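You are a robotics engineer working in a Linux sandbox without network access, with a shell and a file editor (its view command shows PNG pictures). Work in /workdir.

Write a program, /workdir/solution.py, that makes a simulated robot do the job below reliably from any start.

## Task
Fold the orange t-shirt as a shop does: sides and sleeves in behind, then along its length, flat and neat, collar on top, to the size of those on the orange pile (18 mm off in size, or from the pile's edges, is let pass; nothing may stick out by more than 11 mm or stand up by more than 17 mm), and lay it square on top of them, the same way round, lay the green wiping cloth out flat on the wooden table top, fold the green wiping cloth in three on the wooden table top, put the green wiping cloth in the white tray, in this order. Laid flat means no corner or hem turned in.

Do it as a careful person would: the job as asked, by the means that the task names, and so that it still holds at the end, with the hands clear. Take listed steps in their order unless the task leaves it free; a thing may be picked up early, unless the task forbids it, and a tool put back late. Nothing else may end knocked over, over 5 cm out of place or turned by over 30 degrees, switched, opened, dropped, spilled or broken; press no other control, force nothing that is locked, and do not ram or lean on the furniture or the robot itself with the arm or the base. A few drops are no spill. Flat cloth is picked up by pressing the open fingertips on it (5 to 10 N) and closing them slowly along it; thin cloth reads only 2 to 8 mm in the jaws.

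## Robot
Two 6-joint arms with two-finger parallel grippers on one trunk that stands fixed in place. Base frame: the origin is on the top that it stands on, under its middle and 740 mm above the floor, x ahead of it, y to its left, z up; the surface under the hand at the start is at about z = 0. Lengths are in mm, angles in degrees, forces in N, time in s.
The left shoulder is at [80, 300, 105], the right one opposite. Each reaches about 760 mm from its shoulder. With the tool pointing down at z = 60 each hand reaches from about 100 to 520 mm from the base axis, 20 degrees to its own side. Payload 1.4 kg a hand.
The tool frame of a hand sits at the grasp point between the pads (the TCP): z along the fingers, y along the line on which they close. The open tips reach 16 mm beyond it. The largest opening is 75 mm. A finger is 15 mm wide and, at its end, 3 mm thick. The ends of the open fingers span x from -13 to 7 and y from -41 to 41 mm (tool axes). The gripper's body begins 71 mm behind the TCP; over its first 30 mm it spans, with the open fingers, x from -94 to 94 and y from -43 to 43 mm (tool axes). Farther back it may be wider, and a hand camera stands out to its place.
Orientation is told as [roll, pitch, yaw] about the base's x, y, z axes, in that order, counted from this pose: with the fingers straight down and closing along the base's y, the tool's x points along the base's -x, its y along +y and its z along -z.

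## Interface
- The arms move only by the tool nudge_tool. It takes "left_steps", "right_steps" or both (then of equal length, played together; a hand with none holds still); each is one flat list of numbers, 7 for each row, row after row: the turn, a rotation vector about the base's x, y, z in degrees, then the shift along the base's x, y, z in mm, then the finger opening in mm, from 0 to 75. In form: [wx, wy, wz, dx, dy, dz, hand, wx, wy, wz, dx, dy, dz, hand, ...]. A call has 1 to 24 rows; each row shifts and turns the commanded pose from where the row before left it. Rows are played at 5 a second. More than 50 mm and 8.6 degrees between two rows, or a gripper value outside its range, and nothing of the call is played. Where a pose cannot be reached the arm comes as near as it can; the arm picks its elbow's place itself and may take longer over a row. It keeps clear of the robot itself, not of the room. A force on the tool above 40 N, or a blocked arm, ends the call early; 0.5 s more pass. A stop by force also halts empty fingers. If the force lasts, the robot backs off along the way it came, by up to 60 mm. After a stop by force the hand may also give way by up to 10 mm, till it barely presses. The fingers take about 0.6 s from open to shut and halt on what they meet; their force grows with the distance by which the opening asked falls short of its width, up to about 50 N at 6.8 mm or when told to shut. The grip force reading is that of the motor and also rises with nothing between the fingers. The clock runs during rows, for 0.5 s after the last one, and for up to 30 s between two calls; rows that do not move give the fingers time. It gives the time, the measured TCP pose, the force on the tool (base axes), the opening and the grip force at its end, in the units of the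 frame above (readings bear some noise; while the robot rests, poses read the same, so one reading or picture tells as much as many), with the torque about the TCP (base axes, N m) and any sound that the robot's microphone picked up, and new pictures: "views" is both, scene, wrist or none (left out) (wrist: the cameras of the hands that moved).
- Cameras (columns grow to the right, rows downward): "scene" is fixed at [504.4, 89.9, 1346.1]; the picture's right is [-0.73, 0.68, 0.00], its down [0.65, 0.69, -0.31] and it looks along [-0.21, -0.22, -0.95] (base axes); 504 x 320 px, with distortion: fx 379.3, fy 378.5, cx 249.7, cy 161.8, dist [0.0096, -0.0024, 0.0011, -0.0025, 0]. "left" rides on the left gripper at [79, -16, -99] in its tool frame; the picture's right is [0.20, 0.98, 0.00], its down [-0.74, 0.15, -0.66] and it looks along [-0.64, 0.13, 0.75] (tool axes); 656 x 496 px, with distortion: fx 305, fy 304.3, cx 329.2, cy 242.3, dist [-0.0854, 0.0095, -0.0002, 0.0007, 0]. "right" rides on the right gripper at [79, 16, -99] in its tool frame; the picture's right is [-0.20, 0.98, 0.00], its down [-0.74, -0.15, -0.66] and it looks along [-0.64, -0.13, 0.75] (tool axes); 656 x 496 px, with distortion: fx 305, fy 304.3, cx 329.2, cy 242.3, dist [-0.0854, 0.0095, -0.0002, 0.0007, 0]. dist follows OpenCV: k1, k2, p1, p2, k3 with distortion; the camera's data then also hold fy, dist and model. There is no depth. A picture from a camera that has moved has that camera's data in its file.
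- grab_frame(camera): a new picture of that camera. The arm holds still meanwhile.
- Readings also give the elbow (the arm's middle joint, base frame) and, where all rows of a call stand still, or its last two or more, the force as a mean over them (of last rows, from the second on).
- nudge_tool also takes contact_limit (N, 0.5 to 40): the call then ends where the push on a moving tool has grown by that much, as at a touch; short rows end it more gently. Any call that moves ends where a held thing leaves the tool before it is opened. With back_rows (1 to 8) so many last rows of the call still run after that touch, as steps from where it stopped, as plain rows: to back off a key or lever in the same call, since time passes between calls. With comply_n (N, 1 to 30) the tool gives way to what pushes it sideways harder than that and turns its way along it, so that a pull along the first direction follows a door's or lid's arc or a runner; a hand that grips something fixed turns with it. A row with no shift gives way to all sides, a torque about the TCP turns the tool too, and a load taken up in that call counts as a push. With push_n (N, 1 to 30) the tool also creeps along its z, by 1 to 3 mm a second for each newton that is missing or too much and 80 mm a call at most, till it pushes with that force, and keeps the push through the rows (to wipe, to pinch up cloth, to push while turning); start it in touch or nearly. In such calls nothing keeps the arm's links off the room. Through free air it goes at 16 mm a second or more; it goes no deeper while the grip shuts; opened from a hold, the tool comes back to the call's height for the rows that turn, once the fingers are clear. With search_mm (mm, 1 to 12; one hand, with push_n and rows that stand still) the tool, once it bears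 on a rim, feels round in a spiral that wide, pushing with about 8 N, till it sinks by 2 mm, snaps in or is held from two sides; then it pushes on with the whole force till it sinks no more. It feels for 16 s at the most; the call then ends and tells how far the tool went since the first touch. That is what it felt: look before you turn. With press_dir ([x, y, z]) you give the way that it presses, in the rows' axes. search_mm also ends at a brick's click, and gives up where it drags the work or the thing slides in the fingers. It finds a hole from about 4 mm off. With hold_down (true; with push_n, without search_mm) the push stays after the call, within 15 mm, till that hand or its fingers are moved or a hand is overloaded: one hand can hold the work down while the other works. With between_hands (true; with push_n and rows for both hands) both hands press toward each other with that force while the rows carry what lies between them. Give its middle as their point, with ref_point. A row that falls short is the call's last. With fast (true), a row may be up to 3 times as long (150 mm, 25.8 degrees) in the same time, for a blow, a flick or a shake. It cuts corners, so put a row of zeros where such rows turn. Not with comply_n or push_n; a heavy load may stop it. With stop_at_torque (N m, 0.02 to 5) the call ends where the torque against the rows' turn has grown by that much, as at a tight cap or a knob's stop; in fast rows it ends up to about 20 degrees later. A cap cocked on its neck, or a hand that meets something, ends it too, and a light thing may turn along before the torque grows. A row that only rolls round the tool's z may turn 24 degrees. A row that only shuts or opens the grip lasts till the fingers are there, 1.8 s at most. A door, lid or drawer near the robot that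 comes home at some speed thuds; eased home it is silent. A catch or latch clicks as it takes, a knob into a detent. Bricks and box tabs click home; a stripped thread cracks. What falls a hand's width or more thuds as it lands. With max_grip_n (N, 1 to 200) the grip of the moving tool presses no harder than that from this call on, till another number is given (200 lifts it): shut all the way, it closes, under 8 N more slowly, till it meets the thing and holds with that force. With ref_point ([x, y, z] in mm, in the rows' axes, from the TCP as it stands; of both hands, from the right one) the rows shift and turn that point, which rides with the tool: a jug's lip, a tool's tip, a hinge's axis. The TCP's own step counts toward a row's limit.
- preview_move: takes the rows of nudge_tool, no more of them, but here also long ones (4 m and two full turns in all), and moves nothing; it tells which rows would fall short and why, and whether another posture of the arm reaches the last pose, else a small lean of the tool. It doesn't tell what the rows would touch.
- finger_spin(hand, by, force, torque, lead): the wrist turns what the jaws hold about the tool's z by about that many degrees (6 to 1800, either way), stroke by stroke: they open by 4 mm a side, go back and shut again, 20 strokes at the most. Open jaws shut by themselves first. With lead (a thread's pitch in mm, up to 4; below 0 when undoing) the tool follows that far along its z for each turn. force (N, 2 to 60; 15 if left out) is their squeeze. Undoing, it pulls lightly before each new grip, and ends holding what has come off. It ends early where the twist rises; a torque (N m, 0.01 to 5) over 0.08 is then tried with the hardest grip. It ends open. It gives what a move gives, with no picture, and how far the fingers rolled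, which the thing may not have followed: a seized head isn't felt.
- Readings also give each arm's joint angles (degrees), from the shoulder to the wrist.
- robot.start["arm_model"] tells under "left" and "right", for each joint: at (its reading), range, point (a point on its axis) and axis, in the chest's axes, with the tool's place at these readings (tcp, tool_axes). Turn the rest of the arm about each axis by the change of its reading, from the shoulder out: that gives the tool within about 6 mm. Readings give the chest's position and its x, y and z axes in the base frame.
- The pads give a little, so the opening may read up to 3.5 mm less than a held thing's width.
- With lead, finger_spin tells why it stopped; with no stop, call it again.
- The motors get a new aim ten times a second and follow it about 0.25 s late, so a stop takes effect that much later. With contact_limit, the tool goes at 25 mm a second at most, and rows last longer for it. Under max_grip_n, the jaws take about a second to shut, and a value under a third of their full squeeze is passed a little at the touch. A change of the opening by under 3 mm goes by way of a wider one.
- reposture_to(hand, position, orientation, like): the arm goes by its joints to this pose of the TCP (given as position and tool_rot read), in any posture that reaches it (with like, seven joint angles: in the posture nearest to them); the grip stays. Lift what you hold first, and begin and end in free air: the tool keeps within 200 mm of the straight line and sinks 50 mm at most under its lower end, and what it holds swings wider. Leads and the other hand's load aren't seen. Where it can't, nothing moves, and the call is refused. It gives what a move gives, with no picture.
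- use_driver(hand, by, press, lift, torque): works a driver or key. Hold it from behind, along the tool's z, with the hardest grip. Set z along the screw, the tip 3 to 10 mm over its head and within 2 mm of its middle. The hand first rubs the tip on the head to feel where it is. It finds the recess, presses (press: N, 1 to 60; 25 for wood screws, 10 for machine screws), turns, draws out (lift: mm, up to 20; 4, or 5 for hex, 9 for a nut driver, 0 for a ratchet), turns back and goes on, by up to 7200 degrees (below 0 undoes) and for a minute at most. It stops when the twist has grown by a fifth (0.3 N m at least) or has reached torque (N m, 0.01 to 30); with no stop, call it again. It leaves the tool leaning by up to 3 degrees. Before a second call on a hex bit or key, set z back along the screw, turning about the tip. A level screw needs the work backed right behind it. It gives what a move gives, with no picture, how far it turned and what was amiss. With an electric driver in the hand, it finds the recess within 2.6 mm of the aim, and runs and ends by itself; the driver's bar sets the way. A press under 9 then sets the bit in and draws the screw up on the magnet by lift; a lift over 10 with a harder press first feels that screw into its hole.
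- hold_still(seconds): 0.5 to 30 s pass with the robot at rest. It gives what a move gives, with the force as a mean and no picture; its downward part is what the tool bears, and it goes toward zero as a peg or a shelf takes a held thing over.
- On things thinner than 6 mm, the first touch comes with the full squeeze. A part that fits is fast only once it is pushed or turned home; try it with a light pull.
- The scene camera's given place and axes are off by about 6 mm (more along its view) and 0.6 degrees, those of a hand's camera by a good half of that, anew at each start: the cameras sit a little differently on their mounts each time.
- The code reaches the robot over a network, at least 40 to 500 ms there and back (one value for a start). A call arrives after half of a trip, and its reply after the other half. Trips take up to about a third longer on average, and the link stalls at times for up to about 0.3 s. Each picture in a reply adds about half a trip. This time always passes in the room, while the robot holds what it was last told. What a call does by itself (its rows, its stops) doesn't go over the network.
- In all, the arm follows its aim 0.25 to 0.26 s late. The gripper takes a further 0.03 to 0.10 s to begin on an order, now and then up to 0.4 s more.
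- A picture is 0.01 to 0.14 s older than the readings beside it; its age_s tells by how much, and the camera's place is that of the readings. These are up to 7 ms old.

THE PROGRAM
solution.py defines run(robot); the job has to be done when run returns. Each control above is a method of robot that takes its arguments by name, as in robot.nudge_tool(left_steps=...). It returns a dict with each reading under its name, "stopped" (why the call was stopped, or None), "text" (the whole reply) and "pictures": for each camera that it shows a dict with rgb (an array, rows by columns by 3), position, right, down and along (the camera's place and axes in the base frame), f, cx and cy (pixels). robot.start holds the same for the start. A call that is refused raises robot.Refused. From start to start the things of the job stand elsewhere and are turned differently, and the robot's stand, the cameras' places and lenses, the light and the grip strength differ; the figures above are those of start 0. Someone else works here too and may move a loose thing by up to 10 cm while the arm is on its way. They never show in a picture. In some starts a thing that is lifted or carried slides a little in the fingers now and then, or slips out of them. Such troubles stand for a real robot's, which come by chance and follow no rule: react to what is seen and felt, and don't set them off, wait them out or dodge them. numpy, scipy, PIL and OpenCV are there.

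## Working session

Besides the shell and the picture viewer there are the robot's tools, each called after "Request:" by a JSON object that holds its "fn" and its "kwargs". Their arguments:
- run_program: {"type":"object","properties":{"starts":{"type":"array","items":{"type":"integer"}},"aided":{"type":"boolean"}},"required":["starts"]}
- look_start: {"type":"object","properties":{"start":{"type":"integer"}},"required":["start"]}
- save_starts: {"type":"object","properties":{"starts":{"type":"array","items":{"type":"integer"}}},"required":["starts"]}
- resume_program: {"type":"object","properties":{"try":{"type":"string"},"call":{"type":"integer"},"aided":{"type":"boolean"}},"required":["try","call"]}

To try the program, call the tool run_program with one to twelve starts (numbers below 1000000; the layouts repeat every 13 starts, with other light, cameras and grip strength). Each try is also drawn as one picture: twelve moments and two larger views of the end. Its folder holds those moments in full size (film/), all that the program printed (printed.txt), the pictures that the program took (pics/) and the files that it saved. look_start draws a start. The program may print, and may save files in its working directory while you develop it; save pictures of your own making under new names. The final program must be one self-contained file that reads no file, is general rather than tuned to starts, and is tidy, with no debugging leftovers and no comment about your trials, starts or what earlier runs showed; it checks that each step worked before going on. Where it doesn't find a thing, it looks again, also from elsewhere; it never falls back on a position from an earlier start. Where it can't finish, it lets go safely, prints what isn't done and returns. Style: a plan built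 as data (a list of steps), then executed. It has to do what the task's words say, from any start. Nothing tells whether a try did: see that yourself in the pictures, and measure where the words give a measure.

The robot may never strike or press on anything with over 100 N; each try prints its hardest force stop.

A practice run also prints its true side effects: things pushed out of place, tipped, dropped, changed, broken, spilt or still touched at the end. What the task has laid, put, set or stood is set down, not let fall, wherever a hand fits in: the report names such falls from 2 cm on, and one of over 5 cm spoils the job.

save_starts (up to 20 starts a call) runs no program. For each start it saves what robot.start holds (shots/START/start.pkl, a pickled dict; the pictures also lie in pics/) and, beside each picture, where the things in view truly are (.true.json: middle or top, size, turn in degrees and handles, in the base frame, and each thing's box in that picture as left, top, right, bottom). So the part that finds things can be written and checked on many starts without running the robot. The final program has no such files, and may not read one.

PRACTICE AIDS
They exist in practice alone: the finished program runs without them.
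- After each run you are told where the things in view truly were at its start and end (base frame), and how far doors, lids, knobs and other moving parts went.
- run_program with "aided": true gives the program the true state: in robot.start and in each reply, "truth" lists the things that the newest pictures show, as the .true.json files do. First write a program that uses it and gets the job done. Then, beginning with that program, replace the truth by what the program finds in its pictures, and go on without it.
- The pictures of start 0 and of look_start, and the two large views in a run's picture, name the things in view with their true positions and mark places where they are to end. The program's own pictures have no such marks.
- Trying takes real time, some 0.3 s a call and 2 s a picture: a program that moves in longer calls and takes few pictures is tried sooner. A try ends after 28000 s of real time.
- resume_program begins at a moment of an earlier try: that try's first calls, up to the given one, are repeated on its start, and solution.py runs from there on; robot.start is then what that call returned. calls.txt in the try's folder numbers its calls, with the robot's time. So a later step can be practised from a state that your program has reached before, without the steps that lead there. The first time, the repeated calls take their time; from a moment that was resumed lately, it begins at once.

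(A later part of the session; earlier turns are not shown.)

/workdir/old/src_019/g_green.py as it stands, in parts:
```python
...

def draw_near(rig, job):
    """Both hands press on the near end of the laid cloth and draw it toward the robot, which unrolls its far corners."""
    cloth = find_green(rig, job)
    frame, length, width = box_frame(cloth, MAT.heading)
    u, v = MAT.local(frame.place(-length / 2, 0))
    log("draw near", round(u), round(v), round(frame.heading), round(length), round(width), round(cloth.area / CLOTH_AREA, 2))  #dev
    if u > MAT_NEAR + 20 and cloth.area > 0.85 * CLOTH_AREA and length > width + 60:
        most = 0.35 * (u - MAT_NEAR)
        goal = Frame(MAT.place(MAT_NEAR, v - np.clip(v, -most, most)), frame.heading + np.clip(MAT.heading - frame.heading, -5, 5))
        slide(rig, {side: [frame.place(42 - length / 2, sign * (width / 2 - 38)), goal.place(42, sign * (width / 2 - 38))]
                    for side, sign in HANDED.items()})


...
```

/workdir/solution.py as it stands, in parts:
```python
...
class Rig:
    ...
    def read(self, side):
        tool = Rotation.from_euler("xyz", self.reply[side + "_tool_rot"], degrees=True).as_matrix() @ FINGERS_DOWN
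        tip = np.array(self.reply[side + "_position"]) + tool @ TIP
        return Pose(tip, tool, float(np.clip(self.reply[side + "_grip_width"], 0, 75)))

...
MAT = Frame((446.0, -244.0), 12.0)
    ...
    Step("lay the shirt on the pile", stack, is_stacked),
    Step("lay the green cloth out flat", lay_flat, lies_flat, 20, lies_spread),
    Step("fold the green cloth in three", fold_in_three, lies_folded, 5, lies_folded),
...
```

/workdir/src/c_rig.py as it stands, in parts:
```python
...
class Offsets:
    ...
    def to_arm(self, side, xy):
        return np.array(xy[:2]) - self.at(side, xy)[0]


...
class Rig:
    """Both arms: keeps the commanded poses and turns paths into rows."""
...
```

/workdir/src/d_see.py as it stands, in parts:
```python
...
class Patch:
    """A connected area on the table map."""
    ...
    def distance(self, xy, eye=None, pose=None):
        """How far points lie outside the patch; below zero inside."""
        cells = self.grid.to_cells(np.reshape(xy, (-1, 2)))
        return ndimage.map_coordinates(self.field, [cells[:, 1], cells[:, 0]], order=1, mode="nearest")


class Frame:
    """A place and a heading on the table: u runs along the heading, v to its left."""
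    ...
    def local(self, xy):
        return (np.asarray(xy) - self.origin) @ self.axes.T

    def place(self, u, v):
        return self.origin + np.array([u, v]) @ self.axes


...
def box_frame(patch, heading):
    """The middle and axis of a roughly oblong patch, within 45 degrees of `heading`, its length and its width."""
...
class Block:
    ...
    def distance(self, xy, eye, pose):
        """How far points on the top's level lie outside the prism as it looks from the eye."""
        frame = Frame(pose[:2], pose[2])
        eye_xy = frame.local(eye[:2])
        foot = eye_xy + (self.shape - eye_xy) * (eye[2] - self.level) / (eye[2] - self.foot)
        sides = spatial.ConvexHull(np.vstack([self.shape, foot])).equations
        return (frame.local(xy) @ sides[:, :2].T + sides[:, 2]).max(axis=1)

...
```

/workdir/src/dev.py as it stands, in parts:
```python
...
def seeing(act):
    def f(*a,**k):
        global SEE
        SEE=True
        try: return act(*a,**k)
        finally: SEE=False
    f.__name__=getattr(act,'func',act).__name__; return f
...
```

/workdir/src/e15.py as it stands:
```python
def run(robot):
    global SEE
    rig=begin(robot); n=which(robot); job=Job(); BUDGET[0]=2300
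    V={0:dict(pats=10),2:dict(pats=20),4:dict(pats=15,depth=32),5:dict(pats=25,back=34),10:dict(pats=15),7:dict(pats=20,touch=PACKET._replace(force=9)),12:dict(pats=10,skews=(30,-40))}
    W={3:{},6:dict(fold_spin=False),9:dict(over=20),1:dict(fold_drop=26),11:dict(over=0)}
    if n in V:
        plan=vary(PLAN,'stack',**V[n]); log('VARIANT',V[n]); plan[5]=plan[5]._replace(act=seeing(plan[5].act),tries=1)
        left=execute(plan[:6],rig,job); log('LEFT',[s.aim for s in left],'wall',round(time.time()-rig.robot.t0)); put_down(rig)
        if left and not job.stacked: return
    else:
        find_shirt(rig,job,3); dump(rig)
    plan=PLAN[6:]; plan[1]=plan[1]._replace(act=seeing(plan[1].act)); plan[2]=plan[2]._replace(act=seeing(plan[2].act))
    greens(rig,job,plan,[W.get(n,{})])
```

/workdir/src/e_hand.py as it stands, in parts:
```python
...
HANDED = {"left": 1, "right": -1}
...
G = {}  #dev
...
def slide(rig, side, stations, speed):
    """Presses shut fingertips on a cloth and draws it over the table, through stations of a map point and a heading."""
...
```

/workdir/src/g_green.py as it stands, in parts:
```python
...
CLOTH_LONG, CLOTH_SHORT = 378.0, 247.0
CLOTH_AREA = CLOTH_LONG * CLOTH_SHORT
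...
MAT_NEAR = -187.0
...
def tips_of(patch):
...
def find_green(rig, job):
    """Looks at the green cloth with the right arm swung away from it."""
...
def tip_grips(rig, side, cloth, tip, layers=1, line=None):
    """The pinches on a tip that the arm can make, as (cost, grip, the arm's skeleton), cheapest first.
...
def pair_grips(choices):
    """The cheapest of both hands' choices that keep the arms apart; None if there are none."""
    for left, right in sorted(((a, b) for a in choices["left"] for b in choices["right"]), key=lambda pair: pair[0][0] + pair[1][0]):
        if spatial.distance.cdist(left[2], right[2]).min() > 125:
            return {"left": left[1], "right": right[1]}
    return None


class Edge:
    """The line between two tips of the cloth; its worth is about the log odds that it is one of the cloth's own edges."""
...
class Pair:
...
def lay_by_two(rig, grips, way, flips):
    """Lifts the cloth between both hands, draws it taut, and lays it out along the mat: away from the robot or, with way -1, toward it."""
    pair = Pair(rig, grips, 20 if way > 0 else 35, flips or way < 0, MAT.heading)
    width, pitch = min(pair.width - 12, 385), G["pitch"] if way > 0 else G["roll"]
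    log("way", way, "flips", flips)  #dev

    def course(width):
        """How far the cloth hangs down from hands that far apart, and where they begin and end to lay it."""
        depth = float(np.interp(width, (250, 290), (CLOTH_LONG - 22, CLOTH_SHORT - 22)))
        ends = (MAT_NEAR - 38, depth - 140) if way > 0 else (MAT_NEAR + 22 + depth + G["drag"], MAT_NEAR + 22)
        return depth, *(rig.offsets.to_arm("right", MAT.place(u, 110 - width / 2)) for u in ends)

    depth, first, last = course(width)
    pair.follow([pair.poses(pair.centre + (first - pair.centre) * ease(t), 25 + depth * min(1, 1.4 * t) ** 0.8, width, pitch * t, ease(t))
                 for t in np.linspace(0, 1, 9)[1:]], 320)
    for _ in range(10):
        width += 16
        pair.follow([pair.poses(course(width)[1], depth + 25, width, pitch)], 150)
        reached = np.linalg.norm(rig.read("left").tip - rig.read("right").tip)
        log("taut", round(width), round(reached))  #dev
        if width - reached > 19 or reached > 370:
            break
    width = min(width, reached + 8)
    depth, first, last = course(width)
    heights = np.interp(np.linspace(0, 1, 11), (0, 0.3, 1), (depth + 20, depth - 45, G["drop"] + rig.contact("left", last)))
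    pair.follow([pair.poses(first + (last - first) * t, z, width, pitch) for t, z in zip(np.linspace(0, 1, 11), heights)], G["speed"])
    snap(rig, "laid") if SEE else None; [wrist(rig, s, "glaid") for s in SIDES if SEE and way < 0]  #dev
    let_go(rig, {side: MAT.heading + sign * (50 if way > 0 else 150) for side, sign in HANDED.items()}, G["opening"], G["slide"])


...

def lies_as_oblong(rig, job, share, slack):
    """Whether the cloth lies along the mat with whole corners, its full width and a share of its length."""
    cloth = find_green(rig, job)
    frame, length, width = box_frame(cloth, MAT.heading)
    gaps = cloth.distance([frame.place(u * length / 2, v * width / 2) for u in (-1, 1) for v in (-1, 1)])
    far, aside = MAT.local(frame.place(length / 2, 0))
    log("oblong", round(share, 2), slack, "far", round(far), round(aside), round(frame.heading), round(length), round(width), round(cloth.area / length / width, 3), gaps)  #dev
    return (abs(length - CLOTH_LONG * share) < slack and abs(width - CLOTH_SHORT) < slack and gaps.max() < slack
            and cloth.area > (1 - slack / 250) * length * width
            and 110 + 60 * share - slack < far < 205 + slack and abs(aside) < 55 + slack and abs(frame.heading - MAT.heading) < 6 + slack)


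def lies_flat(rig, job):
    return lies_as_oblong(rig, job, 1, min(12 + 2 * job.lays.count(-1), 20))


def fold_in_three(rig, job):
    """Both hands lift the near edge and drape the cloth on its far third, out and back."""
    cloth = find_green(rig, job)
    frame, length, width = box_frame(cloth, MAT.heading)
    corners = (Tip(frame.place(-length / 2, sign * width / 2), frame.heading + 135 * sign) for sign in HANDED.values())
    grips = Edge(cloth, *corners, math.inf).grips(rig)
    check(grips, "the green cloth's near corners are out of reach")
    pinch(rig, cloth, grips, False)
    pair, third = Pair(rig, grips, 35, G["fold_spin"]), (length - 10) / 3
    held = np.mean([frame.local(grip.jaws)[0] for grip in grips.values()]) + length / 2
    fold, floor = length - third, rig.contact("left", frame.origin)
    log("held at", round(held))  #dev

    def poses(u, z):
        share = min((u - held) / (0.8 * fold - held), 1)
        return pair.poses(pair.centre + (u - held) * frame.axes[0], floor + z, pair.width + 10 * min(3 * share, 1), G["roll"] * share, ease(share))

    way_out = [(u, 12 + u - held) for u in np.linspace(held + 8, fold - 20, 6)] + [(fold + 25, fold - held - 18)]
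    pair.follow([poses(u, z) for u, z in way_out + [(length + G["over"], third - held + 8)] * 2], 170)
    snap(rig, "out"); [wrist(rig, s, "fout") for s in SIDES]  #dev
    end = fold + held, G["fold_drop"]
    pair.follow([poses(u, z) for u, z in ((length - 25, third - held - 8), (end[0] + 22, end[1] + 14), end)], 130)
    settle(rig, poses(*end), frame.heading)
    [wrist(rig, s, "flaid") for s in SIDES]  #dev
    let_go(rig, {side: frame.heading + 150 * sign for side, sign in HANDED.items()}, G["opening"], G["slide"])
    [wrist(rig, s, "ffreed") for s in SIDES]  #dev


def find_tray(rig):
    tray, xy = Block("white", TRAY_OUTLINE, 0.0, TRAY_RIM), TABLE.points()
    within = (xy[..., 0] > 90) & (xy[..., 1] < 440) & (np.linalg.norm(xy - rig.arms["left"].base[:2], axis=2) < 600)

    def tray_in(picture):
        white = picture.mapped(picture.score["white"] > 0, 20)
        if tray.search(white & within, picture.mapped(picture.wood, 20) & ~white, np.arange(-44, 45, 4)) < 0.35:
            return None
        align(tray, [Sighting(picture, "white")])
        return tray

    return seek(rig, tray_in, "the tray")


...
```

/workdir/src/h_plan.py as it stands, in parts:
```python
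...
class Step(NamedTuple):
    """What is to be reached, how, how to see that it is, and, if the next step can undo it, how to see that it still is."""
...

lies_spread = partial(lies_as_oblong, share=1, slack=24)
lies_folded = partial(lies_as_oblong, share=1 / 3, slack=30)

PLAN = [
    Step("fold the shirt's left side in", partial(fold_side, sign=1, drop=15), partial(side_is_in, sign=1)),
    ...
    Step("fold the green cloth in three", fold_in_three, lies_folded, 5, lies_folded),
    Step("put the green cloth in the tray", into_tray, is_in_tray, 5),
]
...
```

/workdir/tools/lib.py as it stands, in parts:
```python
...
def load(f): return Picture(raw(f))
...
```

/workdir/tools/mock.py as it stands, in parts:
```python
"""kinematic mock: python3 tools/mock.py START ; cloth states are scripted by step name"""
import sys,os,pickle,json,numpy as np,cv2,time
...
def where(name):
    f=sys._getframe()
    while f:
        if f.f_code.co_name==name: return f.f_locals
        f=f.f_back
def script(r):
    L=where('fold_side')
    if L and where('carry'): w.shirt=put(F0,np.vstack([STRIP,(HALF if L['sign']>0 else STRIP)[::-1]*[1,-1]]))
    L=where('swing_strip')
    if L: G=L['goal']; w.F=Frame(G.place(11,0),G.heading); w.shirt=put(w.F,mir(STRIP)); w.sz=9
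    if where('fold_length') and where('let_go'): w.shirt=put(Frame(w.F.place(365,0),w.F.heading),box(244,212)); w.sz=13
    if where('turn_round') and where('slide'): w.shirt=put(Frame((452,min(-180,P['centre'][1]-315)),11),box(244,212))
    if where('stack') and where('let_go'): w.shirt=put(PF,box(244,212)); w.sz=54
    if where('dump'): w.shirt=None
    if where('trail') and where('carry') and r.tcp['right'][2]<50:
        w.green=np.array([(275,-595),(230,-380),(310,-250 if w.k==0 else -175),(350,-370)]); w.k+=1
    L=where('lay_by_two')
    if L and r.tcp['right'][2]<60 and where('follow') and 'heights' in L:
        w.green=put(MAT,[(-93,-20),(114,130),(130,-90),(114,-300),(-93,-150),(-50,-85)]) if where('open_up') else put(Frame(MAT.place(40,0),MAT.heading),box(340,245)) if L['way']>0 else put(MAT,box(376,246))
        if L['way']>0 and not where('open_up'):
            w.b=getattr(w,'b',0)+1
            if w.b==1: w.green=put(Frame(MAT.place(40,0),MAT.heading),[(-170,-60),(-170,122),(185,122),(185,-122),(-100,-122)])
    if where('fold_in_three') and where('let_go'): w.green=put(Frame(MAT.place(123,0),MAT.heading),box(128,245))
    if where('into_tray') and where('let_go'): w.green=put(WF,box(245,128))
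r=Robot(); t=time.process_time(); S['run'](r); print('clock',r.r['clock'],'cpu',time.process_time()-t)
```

```bash
cd /workdir && grep -E "^green|^pair" /tmp/mock/log.txt | sed -n 2,6p | cut -c1-300; python3 - <<'EOF'
s=open('tools/mock.py').read()
s=s.replace("put(MAT,[(-93,-20),(114,130),(130,-90),(114,-300),(-93,-150),(-50,-85)])","put(MAT,[(-93,5),(114,140),(130,-90),(114,-310),(-93,-175),(-45,-85)])")
open('tools/mock.py','w').write(s)
EOF
sed -i 's/lay_flat, lies_flat, 20,/lay_flat, lies_flat, 5,/' solution.py; timeout 280 python3 tools/mock.py 3 2>&1 | tail -5; grep -E '!!|SETBACK|LEFT|STEP|^way|^oblong|^pair|^green' /tmp/mock/log.txt | grep -v "{'lowleft': [-0-9]*}" | cut -c1-250 | head -30
```

```text
green [ 502.6 -319.8] 0.65 [([528.0, -99.0], 82, 0.71), ([362.0, -280.0], 110, 0.86), ([362.0, -282.0], 110, 0.86), ([389.0, -410.0], 107, 0.99), ([616.0, -508.0], 81, 0.81)]
pair [([389.0, -410.0], 0.99), ([616.0, -508.0], 0.81)] 2.11 neat False leads False False
pair [([528.0, -99.0], 0.71), ([362.0, -282.0], 0.86)] 1.93 neat False leads False False
pair [([528.0, -99.0], 0.71), ([362.0, -280.0], 0.86)] 1.92 neat False leads False False
pair [([528.0, -99.0], 0.71), ([389.0, -410.0], 0.99)] 0.85 neat False leads False False
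clock 312.4 cpu 10.38742791
oblong 1 12 far -345 -272 34 171 163 0.793 [42.8 -0.2 27.6 42.5]
STEP lay the green cloth out flat call 10 t 13.4
green [  89.9 -626.4] 0.24 [([144.0, -559.0], 123, 0.01), ([-22.0, -610.0], 100, 0.96), ([116.0, -720.0], 116, 0.3), ([182.0, -652.0], 132, 0.0)]
way 1 flips False
   !! {'pileleft': (65, [519.0, -95.0, 45.0], [-111.0, -98.0])}
oblong 1 12 far 132 -86 13 224 331 0.897 [60.8 57.8 15.9  9.3]
STEP lay the green cloth out flat call 50 t 73.19999999999999
green [ 500.8 -319.6] 0.71 [([528.0, -88.0], 80, 0.82), ([356.0, -258.0], 116, 0.35), ([395.0, -434.0], 118, 0.22), ([622.0, -523.0], 67, 0.74)]
pair [([528.0, -88.0], 0.82), ([356.0, -258.0], 0.35)] 1.56 neat False leads False False
pair [([395.0, -434.0], 0.22), ([622.0, -523.0], 0.74)] 1.41 neat False leads False False
pair [([356.0, -258.0], 0.35), ([622.0, -523.0], 0.74)] -0.09 neat False leads False False
pair [([528.0, -88.0], 0.82), ([395.0, -434.0], 0.22)] -0.18 neat False leads False False
pair [([356.0, -258.0], 0.35), ([395.0, -434.0], 0.22)] -0.89 neat False leads False False
   !! {'lowright': 5}
way 1 flips False
   !! {'pileleft': (65, [519.0, -95.0, 45.0], [-111.0, -98.0])}
oblong 1 12 far 132 -86 13 224 331 0.897 [60.8 57.8 15.9  9.3]
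STEP lay the green cloth out flat call 90 t 132.99999999999997
green [ 500.8 -319.6] 0.71 [([528.0, -88.0], 80, 0.82), ([356.0, -258.0], 116, 0.35), ([395.0, -434.0], 118, 0.22), ([622.0, -523.0], 67, 0.74)]
pair [([528.0, -88.0], 0.82), ([356.0, -258.0], 0.35)] 1.56 neat False leads False False
pair [([395.0, -434.0], 0.22), ([622.0, -523.0], 0.74)] 1.41 neat False leads False False
pair [([356.0, -258.0], 0.35), ([622.0, -523.0], 0.74)] -0.09 neat False leads False False
pair [([528.0, -88.0], 0.82), ([395.0, -434.0], 0.22)] -0.18 neat False leads False False
pair [([356.0, -258.0], 0.35), ([395.0, -434.0], 0.22)] -0.89 neat False leads False False
   !! {'lowright': 5}
way 1 flips False
   !! {'pileleft': (65, [519.0, -95.0, 45.0], [-111.0, -98.0])}
oblong 1 12 far 132 -86 13 224 331 0.897 [60.8 57.8 15.9  9.3]
STEP lay the green cloth out flat call 130 t 192.79999999999998
green [ 500.8 -319.6] 0.71 [([528.0, -88.0], 80, 0.82), ([356.0, -258.0], 116, 0.35), ([395.0, -434.0], 118, 0.22), ([622.0, -523.0], 67, 0.74)]
```

```bash
cd /workdir && cat > /tmp/an/grp.py <<'EOF'
exec(open('/workdir/tools/lib.py').read())
for f in 'e_hand f_shirt g_green'.split(): exec(open(f'/workdir/src/{f}.py').read())
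def log(*a): pass
class R: start=pickle.load(open('/workdir/shots/0/start.pkl','rb'))
rig=Rig(R); S=pickle.load(open('/tmp/an/edges.pkl','rb')); import collections,time
C=collections.Counter(); gaps=[]
for run,s,n,mask,T,lab in S[::3]:
    c=Patch(mask,'green',3); a=c.area/CLOTH_AREA
    if a<.33: continue
    tips=tips_of(c); pairs=[(x,y) for x in tips for y in tips if x is not y]
    if not pairs: continue
    w=max(np.linalg.norm(x.xy-y.xy) for x,y in pairs)
    e=max((Edge(c,x,y,w) for x,y in pairs),key=lambda e:e.worth)
    if e.worth<-.4: C['none']+=1; continue
    ch={sd:tip_grips(rig,sd,c,t,1,e.line) for sd,t in e.tips.items()}
    if not ch['left']: C['noleft']+=1; print('noleft',e.tips['left'].xy.round())
    elif not ch['right']: C['noright']+=1; print('noright',e.tips['right'].xy.round())
    else:
        g=max(spatial.distance.cdist(x[2],y[2]).min() for x in ch['left'] for y in ch['right']); C['ok' if g>125 else 'gap']+=1
        if g<=125: print('gap',round(g),[t.xy.round() for t in e.tips.values()])
print(C)
c=Patch(S[0][3],'green',3)
EOF
timeout 500 python3 /tmp/an/grp.py 2>&1 | tail -30
```

```text
noleft [ 553. -398.]
noleft [580. -75.]
noleft [ 644. -328.]
noleft [ 249. -368.]
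noleft [ 389. -426.]
gap 121 [array([ 456., -101.]), array([ 301., -116.])]
noleft [ 385. -450.]
noleft [ 388. -444.]
noleft [ 626. -163.]
noleft [ 366. -266.]
noleft [ 440. -192.]
noleft [ 583. -454.]
noleft [ 247. -366.]
gap 113 [array([ 427., -178.]), array([ 275., -216.])]
gap 112 [array([ 406., -188.]), array([ 258., -228.])]
noleft [ 159. -386.]
noleft [ 425. -438.]
noleft [ 421. -322.]
noleft [ 609. -274.]
noleft [ 396. -456.]
noleft [ 600. -159.]
noleft [ 394. -436.]
noleft [682. -75.]
noleft [ 548. -114.]
noleft [ 440. -260.]
noleft [ 462. -430.]
gap 88 [array([228., -72.]), array([ 382., -156.])]
noleft [ 144. -214.]
noleft [ 440. -260.]
Counter({'ok': 44, 'noleft': 25, 'gap': 4, 'none': 2})
```

```bash
cd /workdir && cat > /tmp/ed.py <<'EOF'
def sub(path, old, new, count=1):
    s=open(path).read(); assert old in s, (path, old[:60]); open(path,'w').write(s.replace(old,new,count))
def cut(path, a, b, new):
    s=open(path).read(); i=s.index(a); j=s.index(b,i) if b else len(s); open(path,'w').write(s[:i]+new+s[j:])
c,e,f,g,h,d=('/workdir/src/'+n+'.py' for n in 'c_rig e_hand f_shirt g_green h_plan dev'.split()); m='/workdir/tools/mock.py'
EOF
python3 - <<'EOF'
exec(open('/tmp/ed.py').read())
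sub(g,".min() > 125:",".min() > 121:")
cut(g,"        depth = float(np.interp(width, (250, 290)","    depth, first, last = course(width)","""        wide = np.clip((width - 250) / 40, 0, 1)
        depth = CLOTH_LONG + (CLOTH_SHORT - CLOTH_LONG) * wide - 22
        ends = (MAT_NEAR - 38 - 20 * wide, depth - 140 - 30 * wide) if way > 0 else (MAT_NEAR + 22 + depth + G["drag"], MAT_NEAR + 22)
        return depth, *(rig.offsets.to_arm("right", MAT.place(u, 110 + 25 * wide - width / 2)) for u in ends)

""")
cut(g,"def lies_as_oblong","def fold_in_three",'''def lies_as_oblong(rig, job, share, slack):
    """The cloth's frame if it lies along the mat with whole corners, its full width and a share of its length; else None."""
    cloth = find_green(rig, job)
    frame, length, width = box_frame(cloth, MAT.heading)
    gaps = cloth.distance([frame.place(u * length / 2, v * width / 2) for u in (-1, 1) for v in (-1, 1)])
    log("oblong", round(share, 2), slack, MAT.local(frame.origin), round(frame.heading), round(length), round(width), round(cloth.area / length / width, 3), gaps)  #dev
    worst = max(abs(length - CLOTH_LONG * share), abs(width - CLOTH_SHORT), gaps.max(), 250 * (1 - cloth.area / length / width))
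    return frame if worst < slack else None


def lies_spread(rig, job, slack=24):
    """Whether the cloth lies open on the mat, where both hands can fold it."""
    frame = lies_as_oblong(rig, job, 1, slack)
    return (frame is not None and abs(frame.heading - MAT.heading) < 6 + slack
            and np.all(np.abs(MAT.local(frame.origin) - [-10, 15]) < np.array([24, 40]) + slack))


def lies_flat(rig, job):
    return lies_spread(rig, job, min(12 + 2 * job.lays.count(-1), 20))


def lies_folded(rig, job):
    return lies_as_oblong(rig, job, 1 / 3, 30) is not None


def folded_in_reach(rig, job):
    frame = lies_as_oblong(rig, job, 1 / 3, 30)
    if frame is None:
        return False
    left, right = (np.linalg.norm(frame.place(-30, 100 * sign) - rig.arms[side].base[:2]) for side, sign in HANDED.items())
    return left < 525 and right > 200


''')
sub(g,"def find_tray(rig):",'''def draw_near(rig, job):
    """Presses on the folded cloth's near edge and tows it toward the robot."""
    frame, length, _ = box_frame(find_green(rig, job), MAT.heading)
    start, end = frame.place(26 - length / 2, 0), MAT.place(-125, 50)
    slide(rig, "right", [(start + (end - start) * t, frame.heading) for t in np.linspace(0, 1, 7)], 150)


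def find_tray(rig):''')
cut(h,"lies_spread = partial","PLAN = [","")
sub(h,'''    Step("put the green''','''    Step("bring the green cloth within reach of both hands", draw_near, folded_in_reach, 6, folded_in_reach),
    Step("put the green''')
sub('src/e15.py',"plan[2]=plan[2]._replace(act=seeing(plan[2].act))","plan[3]=plan[3]._replace(act=seeing(plan[3].act))")
sub(m,"[(-93,5),(114,140),(130,-90),(114,-310),(-93,-175),(-45,-85)]","[(-136,30),(70,165),(80,-60),(70,-285),(-136,-150),(-95,-60)]")
sub(m,"    if where('into_tray') and","    if where('draw_near'): w.green=put(Frame(MAT.place(-88,45),0),box(128,245))\n    if where('into_tray') and")
EOF
cat > tools/mk.sh <<'EOF'
#!/bin/bash
# mk.sh starts... : build, then mock
cd /workdir; tools/build.sh a_kin.py b_cam.py c_rig.py d_see.py e_hand.py f_shirt.py g_green.py h_plan.py dev.py ${DRV:-e15.py}
cp solution.py /tmp/sol_keep.py; sed -i -E 's/lay_flat, lies_flat, [0-9]+,/lay_flat, lies_flat, 5,/' solution.py
for s in "$@"; do timeout 280 python3 tools/mock.py $s 2>&1 | tail -5; grep -E "${PAT:-!!|SETBACK|LEFT}" /tmp/mock/log.txt | grep -v "{'lowleft': [-0-9]*}" | cut -c1-230 | head -${N:-24}; done
cp /tmp/sol_keep.py solution.py
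EOF
chmod +x tools/mk.sh; PAT='!!|SETBACK|LEFT|STEP|^way|^lay' N=40 tools/mk.sh 3
```

```text
built
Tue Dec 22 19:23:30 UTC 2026
clock 153.6 cpu 6.3557858
STEP lay the green cloth out flat call 10 t 13.4
lay slant -15 width 302 {'left': array([-43.,  15.]), 'right': array([-49.,  15.])}
way 1 flips False
STEP lay the green cloth out flat call 50 t 73.19999999999999
   !! {'pileleft': (69, [474.0, -106.0, 23.0], [-113.0, -106.0])}
   !! {'pileleft': (42, [464.0, -96.0, -12.0], [-120.0, -99.0])}
   !! {'pileleft': (67, [444.0, -94.0, -34.0], [-93.0, -110.0]), 'lowleft': 8}
lay slant -54 width 159 {'left': array([-32., 134.]), 'right': array([-68., -10.])}
way -1 flips True
STEP fold the green cloth in three call 66 t 97.9
lay slant 0 width 179 {'left': array([-80.,   3.]), 'right': array([-75.,  -2.])}
   !! {'pileleft': (59, [527.0, -128.0, 42.0], [-82.0, -109.0])}
   !! {'pileleft': (67, [503.0, -121.0, 50.0], [-106.0, -101.0])}
STEP bring the green cloth within reach of both hands call 89 t 116.79999999999998
STEP put the green cloth in the tray call 93 t 125.29999999999997
LEFT [] wall 7
```

```bash
cd /workdir && tools/mk.sh 10 12 && cp -r src old/src_022 && grep -c "lay_flat, lies_flat, 20" solution.py
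```

```text
built
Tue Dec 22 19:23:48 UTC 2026
clock 362.70000000000005 cpu 20.038490156
   !! {'pileleft': (31, [581.0, 174.0, -37.0], [-98.0, -17.0])}
   !! {'pileleft': (37, [582.0, 209.0, -33.0], [-93.0, 17.0])}
LEFT [] wall 10
   !! {'gap': 117, 'at': [[448.0, -135.0, 113.0], [347.0, -251.0, 113.0], [0.37, -0.46, -0.81]]}
LEFT [] wall 19
clock 361.9000000000001 cpu 19.208800505
LEFT [] wall 8
   !! {'gap': 115, 'at': [[449.0, -134.0, 113.0], [346.0, -246.0, 113.0], [0.37, -0.46, -0.81]]}
   !! {'gap': 116, 'at': [[328.0, -180.0, 113.0], [353.0, -307.0, 113.0], [0.27, -0.39, -0.88]]}
LEFT [] wall 17
1
```

```bash
cd /workdir && python3 - <<'EOF'
exec(open('/tmp/ed.py').read())
sub(g,"width, pitch = min(pair.width - 12, 385),","width, pitch = np.clip(pair.width - 12, min(pair.width + 6, 175), 385),")
EOF
tools/mk.sh 6 && cp src/*.py old/src_022/
```

```text
built
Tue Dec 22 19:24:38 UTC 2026
clock 263.1 cpu 9.893639046999999
LEFT [] wall 10
```

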